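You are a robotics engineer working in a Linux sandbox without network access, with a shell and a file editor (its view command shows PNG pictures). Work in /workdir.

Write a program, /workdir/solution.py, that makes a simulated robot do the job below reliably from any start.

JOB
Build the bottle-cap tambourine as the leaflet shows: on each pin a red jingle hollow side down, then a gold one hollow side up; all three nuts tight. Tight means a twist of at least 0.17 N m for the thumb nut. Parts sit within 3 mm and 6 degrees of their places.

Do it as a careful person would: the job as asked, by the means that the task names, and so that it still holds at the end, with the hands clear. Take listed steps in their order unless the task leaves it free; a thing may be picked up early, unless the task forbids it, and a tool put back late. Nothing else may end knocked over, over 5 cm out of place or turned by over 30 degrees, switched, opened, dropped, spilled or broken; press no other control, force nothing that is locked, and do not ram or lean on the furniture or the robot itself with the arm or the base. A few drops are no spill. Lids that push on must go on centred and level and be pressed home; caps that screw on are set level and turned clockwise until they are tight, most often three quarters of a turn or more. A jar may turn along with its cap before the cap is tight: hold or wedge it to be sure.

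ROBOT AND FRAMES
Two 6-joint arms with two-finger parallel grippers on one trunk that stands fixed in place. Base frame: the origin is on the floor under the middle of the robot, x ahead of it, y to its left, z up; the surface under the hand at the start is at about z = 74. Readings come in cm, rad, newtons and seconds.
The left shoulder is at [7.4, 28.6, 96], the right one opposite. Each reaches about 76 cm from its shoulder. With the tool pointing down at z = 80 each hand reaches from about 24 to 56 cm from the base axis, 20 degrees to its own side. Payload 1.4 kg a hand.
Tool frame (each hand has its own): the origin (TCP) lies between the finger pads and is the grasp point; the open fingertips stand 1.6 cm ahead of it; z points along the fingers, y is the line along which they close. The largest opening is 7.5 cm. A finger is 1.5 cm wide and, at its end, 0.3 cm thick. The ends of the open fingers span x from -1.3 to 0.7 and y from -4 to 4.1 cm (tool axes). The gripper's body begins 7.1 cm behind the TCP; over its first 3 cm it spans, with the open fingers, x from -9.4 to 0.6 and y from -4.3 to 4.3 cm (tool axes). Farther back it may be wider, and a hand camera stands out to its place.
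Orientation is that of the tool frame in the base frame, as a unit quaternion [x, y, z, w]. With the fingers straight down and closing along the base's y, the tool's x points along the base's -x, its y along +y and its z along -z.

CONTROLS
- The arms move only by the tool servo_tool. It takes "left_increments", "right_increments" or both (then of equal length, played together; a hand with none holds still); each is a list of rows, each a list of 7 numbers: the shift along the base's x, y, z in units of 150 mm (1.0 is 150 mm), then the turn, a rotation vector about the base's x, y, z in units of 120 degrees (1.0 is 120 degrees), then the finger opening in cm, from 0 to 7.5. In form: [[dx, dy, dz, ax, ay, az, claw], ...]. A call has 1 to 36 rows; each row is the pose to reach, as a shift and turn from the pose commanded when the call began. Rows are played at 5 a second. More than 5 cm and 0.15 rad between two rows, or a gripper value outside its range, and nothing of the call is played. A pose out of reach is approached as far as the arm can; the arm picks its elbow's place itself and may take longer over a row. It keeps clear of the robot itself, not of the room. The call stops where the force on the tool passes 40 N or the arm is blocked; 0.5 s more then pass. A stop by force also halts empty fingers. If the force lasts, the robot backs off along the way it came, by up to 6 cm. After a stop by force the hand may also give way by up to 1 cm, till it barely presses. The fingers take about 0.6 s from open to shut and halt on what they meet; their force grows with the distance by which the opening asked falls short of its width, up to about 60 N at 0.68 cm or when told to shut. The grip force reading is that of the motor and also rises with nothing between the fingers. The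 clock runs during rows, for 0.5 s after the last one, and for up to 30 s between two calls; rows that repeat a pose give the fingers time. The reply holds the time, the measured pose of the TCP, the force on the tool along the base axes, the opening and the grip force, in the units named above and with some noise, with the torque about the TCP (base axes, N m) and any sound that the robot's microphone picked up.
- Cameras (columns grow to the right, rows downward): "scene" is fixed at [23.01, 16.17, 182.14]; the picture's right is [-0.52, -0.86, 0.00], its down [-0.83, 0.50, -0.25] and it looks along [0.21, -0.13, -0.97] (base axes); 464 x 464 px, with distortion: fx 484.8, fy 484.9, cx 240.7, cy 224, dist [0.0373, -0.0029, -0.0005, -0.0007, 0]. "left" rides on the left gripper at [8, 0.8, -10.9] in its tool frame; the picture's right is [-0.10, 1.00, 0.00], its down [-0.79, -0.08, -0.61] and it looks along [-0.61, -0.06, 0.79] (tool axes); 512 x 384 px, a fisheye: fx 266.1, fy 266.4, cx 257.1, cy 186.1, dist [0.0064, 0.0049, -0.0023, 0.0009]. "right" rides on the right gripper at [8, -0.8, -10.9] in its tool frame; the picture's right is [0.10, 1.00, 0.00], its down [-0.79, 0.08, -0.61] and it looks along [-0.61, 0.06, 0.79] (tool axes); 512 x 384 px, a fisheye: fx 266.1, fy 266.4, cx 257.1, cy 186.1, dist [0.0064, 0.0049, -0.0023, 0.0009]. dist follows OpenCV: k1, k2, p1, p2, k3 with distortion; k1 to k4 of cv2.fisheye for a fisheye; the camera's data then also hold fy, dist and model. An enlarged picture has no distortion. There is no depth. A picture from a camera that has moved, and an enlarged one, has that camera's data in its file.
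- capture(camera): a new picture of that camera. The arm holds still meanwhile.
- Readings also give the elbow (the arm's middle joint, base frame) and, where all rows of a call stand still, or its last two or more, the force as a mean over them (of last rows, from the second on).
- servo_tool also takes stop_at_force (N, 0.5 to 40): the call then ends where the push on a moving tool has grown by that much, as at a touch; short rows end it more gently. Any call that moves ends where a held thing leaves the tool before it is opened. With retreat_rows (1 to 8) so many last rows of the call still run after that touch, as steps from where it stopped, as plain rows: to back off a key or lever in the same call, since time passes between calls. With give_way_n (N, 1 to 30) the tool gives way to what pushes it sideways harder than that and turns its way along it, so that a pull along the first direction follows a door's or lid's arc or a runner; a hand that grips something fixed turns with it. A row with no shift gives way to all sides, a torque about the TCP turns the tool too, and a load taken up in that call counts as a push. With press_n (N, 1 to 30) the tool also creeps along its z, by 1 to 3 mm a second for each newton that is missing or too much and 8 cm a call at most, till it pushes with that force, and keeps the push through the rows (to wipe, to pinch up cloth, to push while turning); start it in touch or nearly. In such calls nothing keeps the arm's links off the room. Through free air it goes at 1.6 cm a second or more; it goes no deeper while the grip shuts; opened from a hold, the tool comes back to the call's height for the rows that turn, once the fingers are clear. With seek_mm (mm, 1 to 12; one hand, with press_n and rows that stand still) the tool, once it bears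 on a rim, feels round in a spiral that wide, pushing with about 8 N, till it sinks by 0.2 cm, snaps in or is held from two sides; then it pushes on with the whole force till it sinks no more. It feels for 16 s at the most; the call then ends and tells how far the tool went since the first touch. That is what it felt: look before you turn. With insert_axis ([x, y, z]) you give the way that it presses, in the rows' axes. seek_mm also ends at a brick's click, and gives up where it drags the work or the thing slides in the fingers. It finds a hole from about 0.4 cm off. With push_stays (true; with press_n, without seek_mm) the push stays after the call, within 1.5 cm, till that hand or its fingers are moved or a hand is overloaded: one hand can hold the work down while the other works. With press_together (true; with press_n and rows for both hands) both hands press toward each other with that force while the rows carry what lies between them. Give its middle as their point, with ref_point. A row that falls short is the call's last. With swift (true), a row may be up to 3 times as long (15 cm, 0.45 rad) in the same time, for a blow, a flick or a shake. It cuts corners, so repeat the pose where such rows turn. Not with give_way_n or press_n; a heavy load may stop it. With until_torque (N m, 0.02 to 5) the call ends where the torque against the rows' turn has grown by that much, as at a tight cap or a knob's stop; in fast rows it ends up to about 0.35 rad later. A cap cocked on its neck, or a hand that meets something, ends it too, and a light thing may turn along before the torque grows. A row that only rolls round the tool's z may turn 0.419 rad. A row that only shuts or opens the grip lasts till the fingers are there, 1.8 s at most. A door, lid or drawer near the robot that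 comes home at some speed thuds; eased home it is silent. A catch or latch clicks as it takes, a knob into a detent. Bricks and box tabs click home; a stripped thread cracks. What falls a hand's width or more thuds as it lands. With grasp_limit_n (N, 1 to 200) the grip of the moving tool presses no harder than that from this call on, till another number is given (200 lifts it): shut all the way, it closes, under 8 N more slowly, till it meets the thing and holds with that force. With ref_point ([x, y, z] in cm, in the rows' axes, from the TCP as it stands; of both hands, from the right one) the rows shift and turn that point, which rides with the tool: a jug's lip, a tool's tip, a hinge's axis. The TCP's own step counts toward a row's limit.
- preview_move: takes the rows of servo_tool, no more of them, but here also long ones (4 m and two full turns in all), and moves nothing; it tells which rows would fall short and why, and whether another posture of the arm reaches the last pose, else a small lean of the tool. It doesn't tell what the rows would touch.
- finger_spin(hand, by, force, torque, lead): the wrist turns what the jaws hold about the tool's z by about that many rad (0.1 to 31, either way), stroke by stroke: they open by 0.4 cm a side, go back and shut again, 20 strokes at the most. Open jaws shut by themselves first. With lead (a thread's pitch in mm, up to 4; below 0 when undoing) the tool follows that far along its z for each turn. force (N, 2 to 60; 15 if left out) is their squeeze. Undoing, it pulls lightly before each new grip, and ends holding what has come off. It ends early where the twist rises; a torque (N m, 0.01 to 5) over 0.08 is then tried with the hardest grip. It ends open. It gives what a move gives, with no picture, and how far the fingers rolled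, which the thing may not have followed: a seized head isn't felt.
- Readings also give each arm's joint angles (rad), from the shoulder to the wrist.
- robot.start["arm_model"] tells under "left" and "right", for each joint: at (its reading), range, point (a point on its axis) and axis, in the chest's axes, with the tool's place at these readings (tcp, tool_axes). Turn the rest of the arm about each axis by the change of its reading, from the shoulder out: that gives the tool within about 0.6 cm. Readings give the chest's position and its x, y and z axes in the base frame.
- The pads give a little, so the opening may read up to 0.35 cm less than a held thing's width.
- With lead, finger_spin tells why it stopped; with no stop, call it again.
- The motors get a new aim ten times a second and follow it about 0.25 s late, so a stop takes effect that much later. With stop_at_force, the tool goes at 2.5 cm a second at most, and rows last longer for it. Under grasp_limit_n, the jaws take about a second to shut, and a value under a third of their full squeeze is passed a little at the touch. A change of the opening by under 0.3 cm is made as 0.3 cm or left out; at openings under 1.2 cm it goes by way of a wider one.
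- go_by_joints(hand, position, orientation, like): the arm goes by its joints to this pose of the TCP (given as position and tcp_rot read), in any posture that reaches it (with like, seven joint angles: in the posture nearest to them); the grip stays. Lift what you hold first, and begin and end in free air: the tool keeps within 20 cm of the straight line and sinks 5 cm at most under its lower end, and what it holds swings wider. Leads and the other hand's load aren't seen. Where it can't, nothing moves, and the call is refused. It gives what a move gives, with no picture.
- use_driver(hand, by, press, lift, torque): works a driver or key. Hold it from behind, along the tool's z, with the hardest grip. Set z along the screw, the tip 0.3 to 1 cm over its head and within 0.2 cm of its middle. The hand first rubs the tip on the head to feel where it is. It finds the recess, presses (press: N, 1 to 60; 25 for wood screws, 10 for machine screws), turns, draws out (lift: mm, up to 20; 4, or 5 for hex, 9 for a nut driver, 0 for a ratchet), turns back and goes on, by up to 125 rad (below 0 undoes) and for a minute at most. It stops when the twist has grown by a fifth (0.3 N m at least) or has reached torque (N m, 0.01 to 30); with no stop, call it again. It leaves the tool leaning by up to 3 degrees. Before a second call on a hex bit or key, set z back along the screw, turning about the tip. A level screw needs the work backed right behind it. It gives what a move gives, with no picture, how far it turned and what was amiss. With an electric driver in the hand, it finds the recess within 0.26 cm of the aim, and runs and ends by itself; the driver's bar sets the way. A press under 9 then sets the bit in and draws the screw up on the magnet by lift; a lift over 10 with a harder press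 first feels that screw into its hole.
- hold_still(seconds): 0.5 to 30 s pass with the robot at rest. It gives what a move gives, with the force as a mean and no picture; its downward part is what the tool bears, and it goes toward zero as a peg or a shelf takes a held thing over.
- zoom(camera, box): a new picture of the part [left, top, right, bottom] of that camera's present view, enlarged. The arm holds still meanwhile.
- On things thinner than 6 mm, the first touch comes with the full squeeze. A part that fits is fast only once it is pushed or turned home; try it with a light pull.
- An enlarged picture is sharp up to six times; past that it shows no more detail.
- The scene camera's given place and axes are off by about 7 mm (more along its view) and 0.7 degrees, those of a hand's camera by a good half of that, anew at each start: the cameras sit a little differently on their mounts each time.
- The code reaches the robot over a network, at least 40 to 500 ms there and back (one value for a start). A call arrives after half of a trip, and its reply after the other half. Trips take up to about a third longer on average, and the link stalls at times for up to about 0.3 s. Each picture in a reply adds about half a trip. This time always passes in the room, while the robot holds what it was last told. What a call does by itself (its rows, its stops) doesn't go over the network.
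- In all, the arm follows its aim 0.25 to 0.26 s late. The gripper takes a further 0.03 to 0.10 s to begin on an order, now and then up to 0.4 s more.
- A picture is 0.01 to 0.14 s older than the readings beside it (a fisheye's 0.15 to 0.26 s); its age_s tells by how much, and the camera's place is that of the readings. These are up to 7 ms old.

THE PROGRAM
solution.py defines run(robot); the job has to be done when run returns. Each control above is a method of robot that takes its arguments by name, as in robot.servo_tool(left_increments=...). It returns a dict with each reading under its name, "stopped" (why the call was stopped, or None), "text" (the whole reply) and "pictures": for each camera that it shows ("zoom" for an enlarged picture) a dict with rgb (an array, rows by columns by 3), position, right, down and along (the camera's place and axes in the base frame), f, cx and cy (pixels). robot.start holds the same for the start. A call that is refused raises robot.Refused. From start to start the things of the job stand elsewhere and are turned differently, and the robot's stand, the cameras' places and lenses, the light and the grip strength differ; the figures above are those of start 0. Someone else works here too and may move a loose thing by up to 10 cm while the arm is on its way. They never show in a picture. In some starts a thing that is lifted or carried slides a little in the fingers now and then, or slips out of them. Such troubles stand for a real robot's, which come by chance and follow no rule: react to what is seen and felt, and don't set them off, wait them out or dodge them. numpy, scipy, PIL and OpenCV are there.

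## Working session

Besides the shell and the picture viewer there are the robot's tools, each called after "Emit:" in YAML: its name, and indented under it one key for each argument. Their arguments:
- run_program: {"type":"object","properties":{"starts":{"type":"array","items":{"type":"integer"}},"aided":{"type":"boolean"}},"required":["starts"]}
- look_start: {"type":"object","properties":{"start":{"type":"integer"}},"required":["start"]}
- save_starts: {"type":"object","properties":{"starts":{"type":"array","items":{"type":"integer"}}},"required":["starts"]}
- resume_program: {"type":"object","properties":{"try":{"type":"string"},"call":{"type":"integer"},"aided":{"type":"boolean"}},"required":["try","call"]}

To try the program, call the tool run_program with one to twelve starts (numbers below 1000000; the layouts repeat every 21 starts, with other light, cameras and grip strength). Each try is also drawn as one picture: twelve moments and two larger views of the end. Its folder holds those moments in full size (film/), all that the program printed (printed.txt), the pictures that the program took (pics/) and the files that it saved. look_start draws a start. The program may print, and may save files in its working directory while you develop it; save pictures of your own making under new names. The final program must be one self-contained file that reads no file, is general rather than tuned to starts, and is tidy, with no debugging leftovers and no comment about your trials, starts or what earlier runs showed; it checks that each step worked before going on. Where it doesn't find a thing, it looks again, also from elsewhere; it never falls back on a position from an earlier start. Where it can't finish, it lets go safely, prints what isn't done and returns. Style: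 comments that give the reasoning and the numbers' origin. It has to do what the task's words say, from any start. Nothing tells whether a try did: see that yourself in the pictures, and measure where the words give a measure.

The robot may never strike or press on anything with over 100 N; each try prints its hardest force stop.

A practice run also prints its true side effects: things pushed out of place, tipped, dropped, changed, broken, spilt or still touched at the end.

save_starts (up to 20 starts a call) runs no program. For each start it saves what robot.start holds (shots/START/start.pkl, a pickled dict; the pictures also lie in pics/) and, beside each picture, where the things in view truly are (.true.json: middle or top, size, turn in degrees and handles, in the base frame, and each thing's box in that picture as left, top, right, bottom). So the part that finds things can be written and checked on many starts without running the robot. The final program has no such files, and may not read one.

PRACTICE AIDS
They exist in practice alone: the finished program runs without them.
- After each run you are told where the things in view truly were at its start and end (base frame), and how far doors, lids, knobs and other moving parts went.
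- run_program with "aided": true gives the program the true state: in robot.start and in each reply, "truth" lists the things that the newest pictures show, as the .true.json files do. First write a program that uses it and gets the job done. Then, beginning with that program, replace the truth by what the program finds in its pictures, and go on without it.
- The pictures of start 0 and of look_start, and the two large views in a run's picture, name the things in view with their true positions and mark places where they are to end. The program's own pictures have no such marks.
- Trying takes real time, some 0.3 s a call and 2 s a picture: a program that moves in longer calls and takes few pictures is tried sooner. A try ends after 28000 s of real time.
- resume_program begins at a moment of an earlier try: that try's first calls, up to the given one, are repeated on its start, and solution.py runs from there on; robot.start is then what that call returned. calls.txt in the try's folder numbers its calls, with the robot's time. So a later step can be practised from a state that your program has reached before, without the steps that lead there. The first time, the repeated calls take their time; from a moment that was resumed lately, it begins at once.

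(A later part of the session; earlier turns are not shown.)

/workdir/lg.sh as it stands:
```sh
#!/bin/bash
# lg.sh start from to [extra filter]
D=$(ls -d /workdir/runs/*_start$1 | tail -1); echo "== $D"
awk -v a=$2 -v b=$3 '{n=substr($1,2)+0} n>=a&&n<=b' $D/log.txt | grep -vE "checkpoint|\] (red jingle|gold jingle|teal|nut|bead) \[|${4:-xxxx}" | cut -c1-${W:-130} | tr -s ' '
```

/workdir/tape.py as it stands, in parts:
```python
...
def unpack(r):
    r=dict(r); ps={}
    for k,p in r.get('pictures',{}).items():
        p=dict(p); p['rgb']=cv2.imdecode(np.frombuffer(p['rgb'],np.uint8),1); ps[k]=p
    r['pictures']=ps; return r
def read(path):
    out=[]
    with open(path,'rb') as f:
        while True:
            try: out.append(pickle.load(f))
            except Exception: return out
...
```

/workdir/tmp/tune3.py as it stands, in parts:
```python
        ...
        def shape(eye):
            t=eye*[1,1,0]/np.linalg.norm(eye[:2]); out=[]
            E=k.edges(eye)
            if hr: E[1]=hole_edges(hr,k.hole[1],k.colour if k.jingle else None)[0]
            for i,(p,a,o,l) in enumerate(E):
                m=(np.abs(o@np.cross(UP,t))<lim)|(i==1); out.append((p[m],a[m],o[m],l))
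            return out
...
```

```bash
cd /workdir; for d in runs/029*; do echo "== $d"; grep -h "TEST\|TRUTH\|TROUBLE\|ARM\|turn over\|stand up\|lying\|BLOCKED\|down" $d/log.txt | tr -s ' ' | cut -c1-170; done
```

```text
== runs/029_start105
[45] TEST flip
[48] turn over [ 30. -15. 74.] right roll 1.0
[60] stand up right 0.8 roll 1.0 -0.35 [ 30. -15. 74.]
[62] lying [0.08 0.22 0.06] [ 0.05 1. -0. ] share 0.56
[72] TRUTH flipped [([59.9, -28.4, 74.4], 0)]
[72] TEST fit flipped
[87] down [-0.13 0.01 -0.21] [-1.3, -1.2, 2.8]
[87] BLOCKED
[98] down [-0.04 0.03 -0.91] [-1.1, 0.1, -0.2]
[101] TRUTH fit 6 tilt 0.00 [([59.9, -28.4, 74.4], 0)]
[101] TROUBLE fit flipped no nut stands at [38. -8.]
[101] TRUTH trouble [([59.9, -28.4, 74.4], 0)]
[102] TEST fit tilted
[118] down [ 0.08 0.04 -0.83] [-0.7, -0.2, 0.0]
[121] TRUTH fit 0 tilt 0.10 [([59.9, -28.4, 74.4], 0)]
[121] TEST fit normal
[133] down [ 0.01 0.06 -0.77] [-0.2, -0.6, 0.3]
[136] TRUTH fit 3 tilt 0.00 [([47.1, 5.4, 79.0], 0)]
== runs/029_start106
[47] TEST flip
[49] turn over [ 35. -32.5 74. ] right roll 1.0
[62] stand up right 0.8 roll 1.0 -0.35 [ 35. -32.5 74. ]
[64] lying [ 0.26 0.38 -0.17] [ 0.61 0.79 -0. ] share 0.58
[74] TRUTH flipped [([25.4, -14.3, 74.4], 0)]
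[74] TEST fit flipped
[86] down [-0.06 -0.04 -0.17] [-1.8, -0.9, 1.4]
[86] BLOCKED
[92] down [ 0.03 -0.02 -0.84] [-1.5, -0.4, -0.2]
[95] TRUTH fit 3 tilt 0.00 [([25.4, -14.3, 74.4], 0)]
[95] TROUBLE fit flipped no nut stands at [ 44. -14.]
[95] TRUTH trouble [([25.4, -14.3, 74.4], 0)]
[96] TEST fit tilted
[110] down [ 0.08 0.14 -0.53] [3.4, 2.4, 2.1]
[110] BLOCKED
[118] down [ 0.03 -0.02 -0.61] [4.0, 3.5, 1.9]
[121] TRUTH fit 0 tilt 0.25 [([42.8, 0.5, 79.0], 0)]
[121] TEST fit normal
[142] down [ 0.05 0.01 -0.75] [-4.6, -2.9, -0.7]
[145] TRUTH fit 6 tilt 0.00 [([42.8, 0.4, 79.0], 0)]
== runs/029_start108
[80] TEST flip
[81] turn over [ 47.5 -40. 74. ] right roll -1.5
[89] ARM stopped in row 19 (right hand): the arm was blocked; the commanded pose is now the measured one []
[89] TROUBLE flip stopped in row 19 (right hand): the arm was blocked; the commanded pose is now the measured one
[89] TRUTH trouble [([28.5, -18.2, 74.4], 0)]
[124] turn over [ 47.5 -40. 74. ] right roll -1.5
[132] ARM stopped in row 20 (right hand): the arm was blocked; the commanded pose is now the measured one []
[132] TROUBLE flip stopped in row 20 (right hand): the arm was blocked; the commanded pose is now the measured one
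[132] TRUTH trouble [([28.5, -18.2, 74.4], 0)]
[141] TEST fit tilted
[153] down [ 0.07 0.01 -0.65] [0.1, 0.4, 0.1]
[156] TRUTH fit 6 tilt 0.17 [([28.5, -18.2, 74.4], 0)]
[156] TEST fit normal
[170] down [ 0.04 -0.03 -0.77] [-2.2, -1.5, 0.3]
[173] TRUTH fit 0 tilt 0.00 [([28.5, -18.2, 74.4], 0)]
== runs/029_start109
[57] TEST flip
[58] turn over [ 47.5 -45. 74. ] right roll -1.5
[66] ARM stopped in row 15 (right hand): the arm was blocked; the commanded pose is now the measured one []
[66] TROUBLE flip stopped in row 15 (right hand): the arm was blocked; the commanded pose is now the measured one
[66] TRUTH trouble [([49.4, -43.2, 81.8], 44)]
[101] turn over [ 47.5 -45. 74. ] right roll -1.5
[109] ARM stopped in row 16 (right hand): the arm was blocked; the commanded pose is now the measured one []
[109] TROUBLE flip stopped in row 16 (right hand): the arm was blocked; the commanded pose is now the measured one
[109] TRUTH trouble [([50.1, -42.6, 82.0], 47)]
[118] TEST fit tilted
[132] down [ 0.06 0.09 -0.79] [-0.1, 0.6, 0.9]
[135] TRUTH fit 0 tilt 0.17 [([45.7, -0.8, 79.0], 0)]
[135] TEST fit normal
[149] down [ 0.01 0.01 -0.78] [1.1, 0.7, 0.0]
[152] TRUTH fit 3 tilt 0.00 [([45.7, -0.9, 79.0], 0)]
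== runs/029_start110
[46] TEST flip
[50] turn over [ 30. -10. 74.] left roll -1.5
[61] stand up left 0.8 roll -1.5 -0.35 [ 30. -10. 74.]
[63] lying [ 0.24 -0.36 0.02] [ 0.82 0.58 -0. ] share 0.63
[75] TRUTH flipped [([53.7, -47.5, 74.4], 0)]
[75] TEST fit flipped
[96] down [ 0.04 -0.04 -1.08] [2.2, 1.0, -0.1]
[99] TRUTH fit 3 tilt 0.00 [([53.7, -47.5, 74.4], 0)]
[99] TROUBLE fit flipped no nut stands at [38. -7.]
[99] TRUTH trouble [([53.7, -47.5, 74.4], 0)]
[100] TEST fit tilted
[107] TRUTH fit 6 tilt 0.25 [([53.5, -47.4, 75.5], 0)]
[107] TROUBLE fit tilted the nut does not go onto its post
[107] TRUTH trouble [([53.5, -47.4, 75.5], 0)]
[115] TEST fit normal
[130] down [ 0.02 0.02 -0.83] [-1.4, -1.9, 0.9]
[133] TRUTH fit 0 tilt 0.00 [([47.9, 3.4, 79.0], 0)]
== runs/029_start111
[58] TEST flip
[60] turn over [ 30. -22.5 74. ] right roll 0.5
[72] stand up right 0.8 roll 0.5 -0.35 [ 30. -22.5 74. ]
[74] lying [-0.25 0.6 -0.11] [ 0.7 0.71 -0. ] share 0.60
[85] TRUTH flipped [([31.8, -15.2, 74.4], 0), ([30.4, -22.5, 74.4], 180), ([30.9, -43.5, 74.4], 0)]
[85] TEST fit flipped
[104] down [-0.12 -0.1 -0.18] [-0.7, -0.4, 2.2]
[104] BLOCKED
[110] down [-0. -0.05 -0.81] [4.5, 4.5, 0.2]
[113] TRUTH fit 3 tilt 0.00 [([31.8, -15.2, 74.4], 0), ([36.7, -3.6, 75.3], 180), ([30.9, -43.5, 74.4], 0)]
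[113] TROUBLE fit flipped no nut stands at [37. -4.]
[113] TRUTH trouble [([31.8, -15.2, 74.4], 0), ([36.7, -3.6, 75.3], 180), ([30.9, -43.5, 74.4], 0)]
[114] TEST fit tilted
[127] down [ 0.05 0.07 -0.69] [1.8, 0.1, 0.4]
[130] TRUTH fit 6 tilt 0.10 [([50.9, -9.2, 79.0], 0), ([36.6, -3.5, 75.3], 180), ([30.9, -43.5, 74.4], 0)]
[130] TEST fit normal
[150] down [ 0.11 0.01 -0.76] [2.4, 2.7, -0.5]
[153] TRUTH fit 0 tilt 0.00 [([50.9, -9.2, 79.0], 0), ([36.6, -3.5, 75.3], 180), ([50.7, 2.6, 79.0], 0)]
== runs/029_start113
[46] TEST flip
[48] turn over [ 37.5 -25. 74. ] right roll 1.5
[59] stand up right 0.8 roll 1.5 -0.35 [ 37.5 -25. 74. ]
[61] lying [-0.69 0.1 -0.29] [-0.06 1. -0. ] share 0.58
[71] TRUTH flipped [([38.4, -25.3, 74.4], 180)]
[71] TEST fit flipped
[90] down [-0.15 -0.04 -0.18] [0.8, 0.6, 3.5]
[90] BLOCKED
[100] down [-0.02 0. -0.94] [2.0, 1.2, 0.7]
[103] TRUTH fit 3 tilt 0.00 [([39.5, -6.6, 75.3], 180)]
[103] TROUBLE fit flipped no nut stands at [39. -6.]
[103] TRUTH trouble [([39.5, -6.6, 75.3], 180)]
[104] TEST fit tilted
[118] down [ 0.06 0.05 -0.34] [2.5, 3.5, 2.2]
[118] BLOCKED
[127] down [ 0.02 -0. -0.83] [3.6, 4.4, 1.2]
[130] TRUTH fit 0 tilt 0.10 [([39.5, -6.6, 75.3], 180)]
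[130] TEST fit normal
[151] down [-0.02 0.03 -0.77] [-3.5, -1.3, -0.4]
[154] TRUTH fit 6 tilt 0.00 [([39.4, -6.7, 75.3], 180)]
== runs/029_start115
[58] TEST flip
[61] turn over [ 30. -22.5 74. ] right roll -1.5
[73] stand up right 0.8 roll -1.5 -0.35 [ 30. -22.5 74. ]
[75] lying [ 0.17 -0.23 -0.01] [-0.4 0.92 0. ] share 0.57
[85] TRUTH flipped [([31.2, -23.2, 74.4], 180)]
[85] TEST fit flipped
[98] down [-0.1 -0.07 -0.2 ] [-2.9, -2.2, 3.4]
[98] BLOCKED
[107] down [-0.08 -0.01 -0.86] [-4.7, -3.8, 0.2]
[110] TRUTH fit 3 tilt 0.00 [([40.3, -3.9, 75.3], 180)]
[110] TROUBLE fit flipped no nut stands at [39. -3.]
[110] TRUTH trouble [([40.3, -3.9, 75.3], 180)]
[111] TEST fit tilted
[130] down [-0.14 -0.15 -0.58] [-2.0, -4.2, 0.9]
[133] TRUTH fit 0 tilt 0.25 [([40.3, -3.9, 75.3], 180)]
[133] TEST fit normal
[147] down [ 0.05 -0. -0.86] [1.8, -1.4, 1.0]
[150] TRUTH fit 6 tilt 0.00 [([40.3, -3.9, 75.3], 180)]
```

```bash
cd /workdir && ./py - <<'E'
from tape import read,unpack
import numpy as np,cv2,re
for s,a,b in (('108',86,92),('109',64,68)):
    t=read('runs/029_start%s/tape.pkl'%s)
    for i in range(a,b):
        e=t[i]; r=e[2]
        if e[0]=='servo_tool': print(i,len(e[1]['right_increments']),r.get('right_position'),np.degrees(r.get('right_joint angles')).round(0)[[0,1,3,4,5,6]].tolist(),r.get('right_force'),[l for l in r['text'].split('\n') if 'lean' in l or 'meet' in l])
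print(np.degrees(np.array(unpack(t[0][2])['arm_model']['right']['range'])).round())
ims=[]
for s in ('105','111','113','115'):
    d='runs/029_start'+s; t=read(d+'/tape.pkl'); L=open(d+'/log.txt').read().split('\n')
    row=[]
    for name in ('fit flipped','fit normal'):
        i=next(i for i,l in enumerate(L) if 'TEST '+name in l)
        for key in ('found nut','held'):
            c=int(re.match(r'\[(\d+)',next(l for l in L[i:] if key in l)).group(1))
            im=unpack(t[c][2])['pictures']['zoom']['rgb'][...,::-1]; h=im.shape[0]
            m=h//4 if key=='found nut' else h//8
            row.append(cv2.resize(im[m:-m,m:-m],(300,300),interpolation=cv2.INTER_CUBIC))
    ims.append(np.hstack(row))
cv2.imwrite('tmp/m.png',np.vstack(ims))
E
```

```text
86 6 [47.69, -38.04, 75.61] [-11.0, 36.0, 138.0, -45.0, 90.0, -1.0] [-2.5, -0.3, 1.4] []
87 1 [47.71, -38.05, 75.63] [-11.0, 36.0, 138.0, -45.0, 90.0, -1.0] [-1.1, 0.0, 0.6] []
88 4 [47.72, -38.08, 76.79] [-11.0, 33.0, 138.0, -43.0, 90.0, -1.0] [4.1, -1.4, -6.0] []
89 26 [48.22, -40.12, 82.78] [-24.0, 42.0, 87.0, 44.0, 72.0, 47.0] [4.7, -2.6, -0.2] ['the right forearm leant on something, up to 19 N']
90 1 [47.94, -40.06, 83.41] [-24.0, 41.0, 86.0, 45.0, 72.0, 46.0] [-0.6, 0.7, -4.6] []
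91 1 [48.11, -40.19, 85.05] [-24.0, 40.0, 84.0, 48.0, 73.0, 46.0] [-0.2, -0.5, -4.9] ['the right forearm leant on something, up to 6 N']
64 1 [46.74, -44.44, 76.3] [-20.0, 35.0, 137.0, -47.0, 89.0, 3.0] [-1.5, 0.7, -0.2] []
65 4 [46.55, -44.37, 77.25] [-20.0, 33.0, 138.0, -45.0, 89.0, 3.0] [3.6, -1.4, -5.9] []
66 26 [49.16, -44.38, 83.65] [-26.0, 34.0, 98.0, 24.0, 77.0, 35.0] [4.9, -2.1, 0.3] ['the right forearm leant on something, up to 17 N']
67 1 [48.84, -44.37, 84.11] [-26.0, 33.0, 98.0, 25.0, 77.0, 34.0] [-0.7, 0.7, -4.2] []
[[-148.  173.]
 [ -88.  118.]
 [   0.    0.]
 [   2.  175.]
 [ -88.   88.]
 [   2.  178.]
 [-118.  118.]]
```

View /workdir/tmp/m.png

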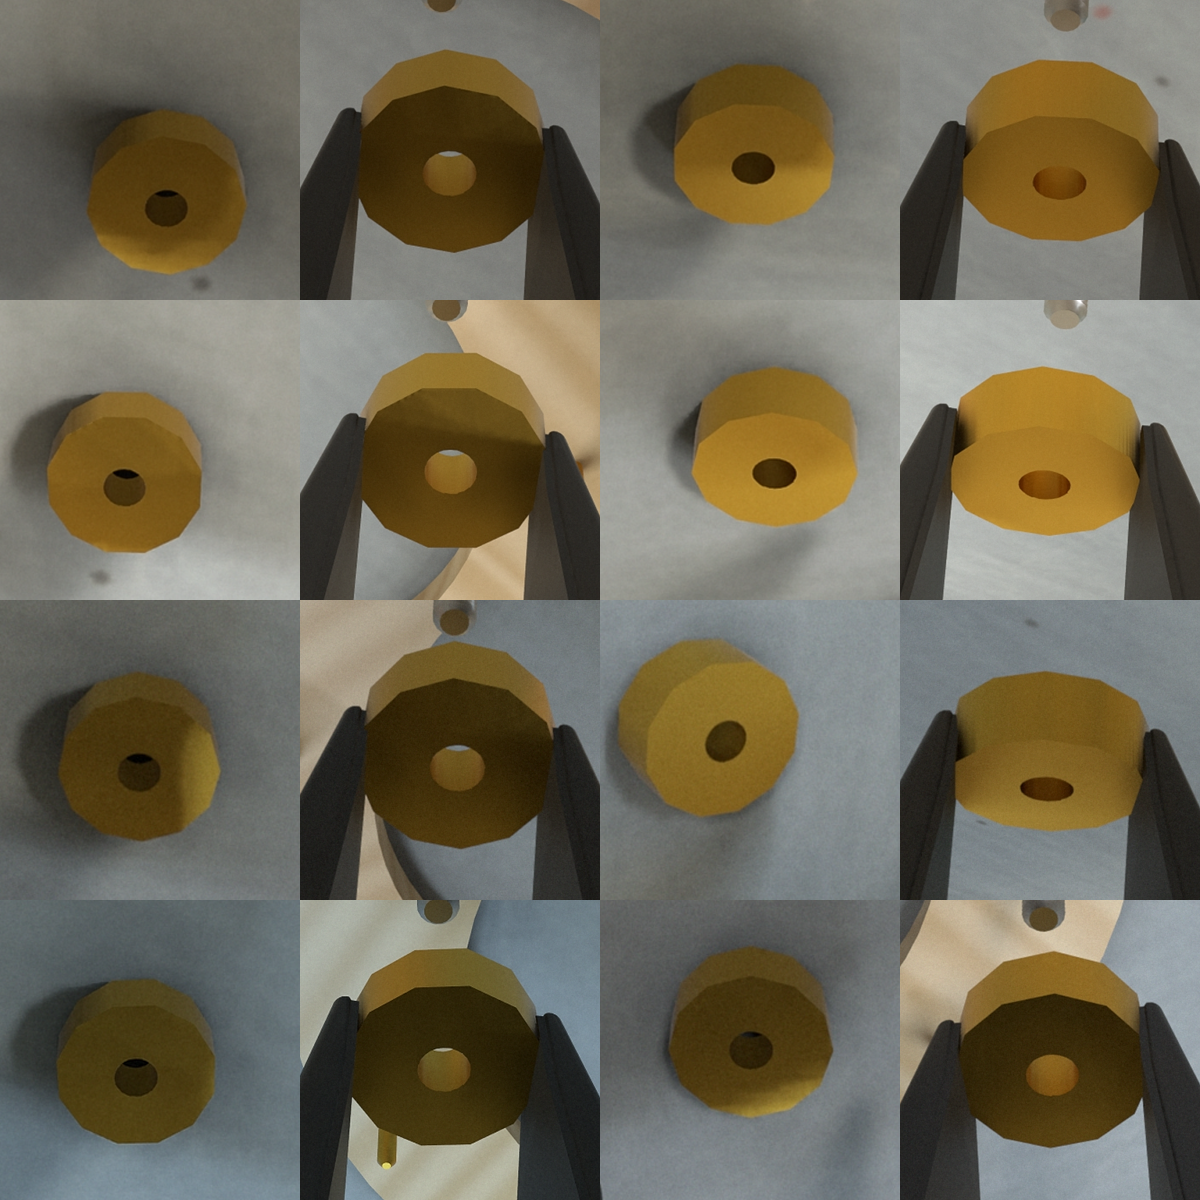

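```bash
cd /workdir && ./py - <<'E'
from tape import read,unpack
import numpy as np,cv2,re
for s,cs in (('115',(44,594,629)),('116',(715,))):
    t=read('runs/028_start%s/tape.pkl'%s)
    for c in cs:
        for i in range(c-3,c+2):
            e=t[i]; r=e[2]
            if e[0]=='servo_tool':
                n='left' if 'left_increments' in e[1] else 'right'
                print(s,i,r['t'],len(e[1][n+'_increments']),r[n+'_position'],r[n+'_width'],r[n+'_grip_force'],r[n+'_force'],(r['stopped'] or '')[:20])
        print()
E
W=130 ./lg.sh 116 705 760 | head -5; grep -A6 "nut from" runs/028_start116/log.txt | tail -18 | cut -c1-120;  grep -h -A4 "nut from" runs/028*/log.txt | grep width | awk '{printf "%s/%s ",$3,$4}'
```

```text
115 41 87.9 9 [30.64, 8.95, 75.87] 4.8 0.0 [-0.2, -0.3, -0.3] 
115 42 90.8 1 [30.66, 8.96, 75.87] 2.27 17.8 [1.7, -1.1, 0.2] 
115 43 92.2 4 [30.43, 9.11, 76.82] 2.27 18.2 [-0.1, 0.7, -5.3] 
115 44 94.5 9 [31.7, 13.02, 82.78] 0.0 20.2 [-0.1, -0.3, 0.6] stopped in row 5 (le
115 45 95.3 1 [31.36, 13.2, 83.94] 0.0 19.5 [0.3, 0.2, -4.6] 

115 591 1219.8 8 [56.88, -9.74, 76.18] 4.82 0.1 [-10.3, -5.0, -0.8] 
115 592 1222.5 1 [57.05, -9.65, 76.37] 2.24 18.1 [9.1, 3.6, 0.5] 
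115 593 1223.9 4 [57.36, -9.45, 78.24] 2.24 17.8 [-4.8, -2.5, -4.5] 
115 594 1226.5 19 [52.03, -6.54, 83.06] 0.0 23.1 [1.1, 0.1, 0.1] stopped in row 5 (ri
115 595 1227.4 1 [51.86, -6.54, 83.99] 0.0 23.9 [-2.0, -0.6, -2.4] 

115 626 1294.8 11 [56.44, -5.48, 78.36] 4.81 0.0 [-10.6, -5.0, -0.7] 
115 627 1297.3 9 [56.54, -5.45, 76.32] 4.81 0.0 [6.6, 3.3, -1.4] 
115 628 1299.8 1 [56.5, -5.41, 76.22] 2.34 17.8 [7.5, 3.7, 0.3] 
115 629 1302.0 4 [56.4, -5.47, 77.65] 0.74 0.1 [-0.7, 0.2, -0.4] stopped in row 4 (ri
115 630 1303.0 1 [56.41, -5.49, 77.63] 2.69 0.2 [-0.1, 0.0, -0.3] 

116 712 1515.7 9 [33.93, -38.09, 75.55] 4.72 0.0 [-0.7, 0.4, -1.7] 
116 713 1517.8 1 [33.95, -38.1, 75.55] 2.36 18.2 [0.8, 0.3, 0.6] 
116 714 1519.4 4 [34.09, -38.11, 76.72] 2.36 18.6 [-0.6, 0.5, -5.3] 
116 715 1522.0 22 [35.7, -34.21, 83.04] 0.0 42.5 [-0.4, -1.0, -0.7] stopped in row 5 (ri
116 716 1523.0 1 [35.18, -34.3, 83.65] 0.0 41.8 [0.1, 0.6, -5.0] 

== /workdir/runs/028_start116
[708] hoop [-0.16 0.21 0.12] [0.2 0.34 0.72] share 0.81 margin 1.0
[708] nut from [ 33.22 -38.69 74. ] right lean 0.0 roll 1.5 t 1497.8
[710] found nut 1 [-0.34 0.72 0.08] share 0.84
[712] grip off [ 0.03 0.06 -0.13]
[575]    held [ 0.05 -0.02 -0.1 ] [-0.06  1.1   0.  ] share 0.64
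[576]    hoop [-0.07  0.06  0.18] [0.15 0.28 0.04] share 0.61 margin 0.0
--
[708] nut from [ 33.22 -38.69  74.  ] right lean 0.0 roll 1.5 t 1497.8
[710]    found nut 1 [-0.34  0.72  0.08] share 0.84
[712]    grip off [ 0.03  0.06 -0.13]
[713]    width 2.36 18.2
[714]    to post 0 roll 0.0
[715]    ARM stopped in row 5 (right hand): the held thing left the tool; the commanded pose is now the measured one []
[715] TROUBLE a nut stopped in row 5 (right hand): the held thing left the tool; the commanded pose is now the measured 
--
[744] nut from [ 32.97 -38.79  74.  ] right lean 0.1 roll 0.0 t 1576.8
[746]    found nut 1 [-0.27  0.56  0.15] share 0.84
[748]    grip off [-0.21 -0.   -0.11]
[749]    grip off [ 0.22 -0.13  0.07]
[750]    width 2.24 21.0
[751]    to post 0 roll 0.0
[753]    held [ 0.06 -0.01 -0.09] [ 0.1   0.92 -0.01] share 0.79
2.26/17.4 2.42/18.2 2.42/18.3 2.27/21.2 2.26/20.8 2.26/20.7 2.38/21.0 2.39/17.5 2.25/20.8 2.25/20.4 2.35/17.1 2.35/17.0 2.32/17.3 2.24/17.7 2.42/19.3 2.42/18.4 2.38/20.7 2.25/21.9 2.35/18.2 2.25/22.8 2.27/19.1 2.23/21.3 2.38/18.6 2.38/21.6 2.35/17.9 2.41/21.2 2.24/18.9 2.39/17.2 2.37/17.4 2.25/17.0 2.27/21.7 2.42/20.5 2.27/20.5 2.27/17.8 2.27/17.8 2.38/18.2 2.24/18.1 2.34/17.8 2.25/17.3 2.4/19.9 2.26/21.3 2.36/18.2 2.24/21.0 
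```

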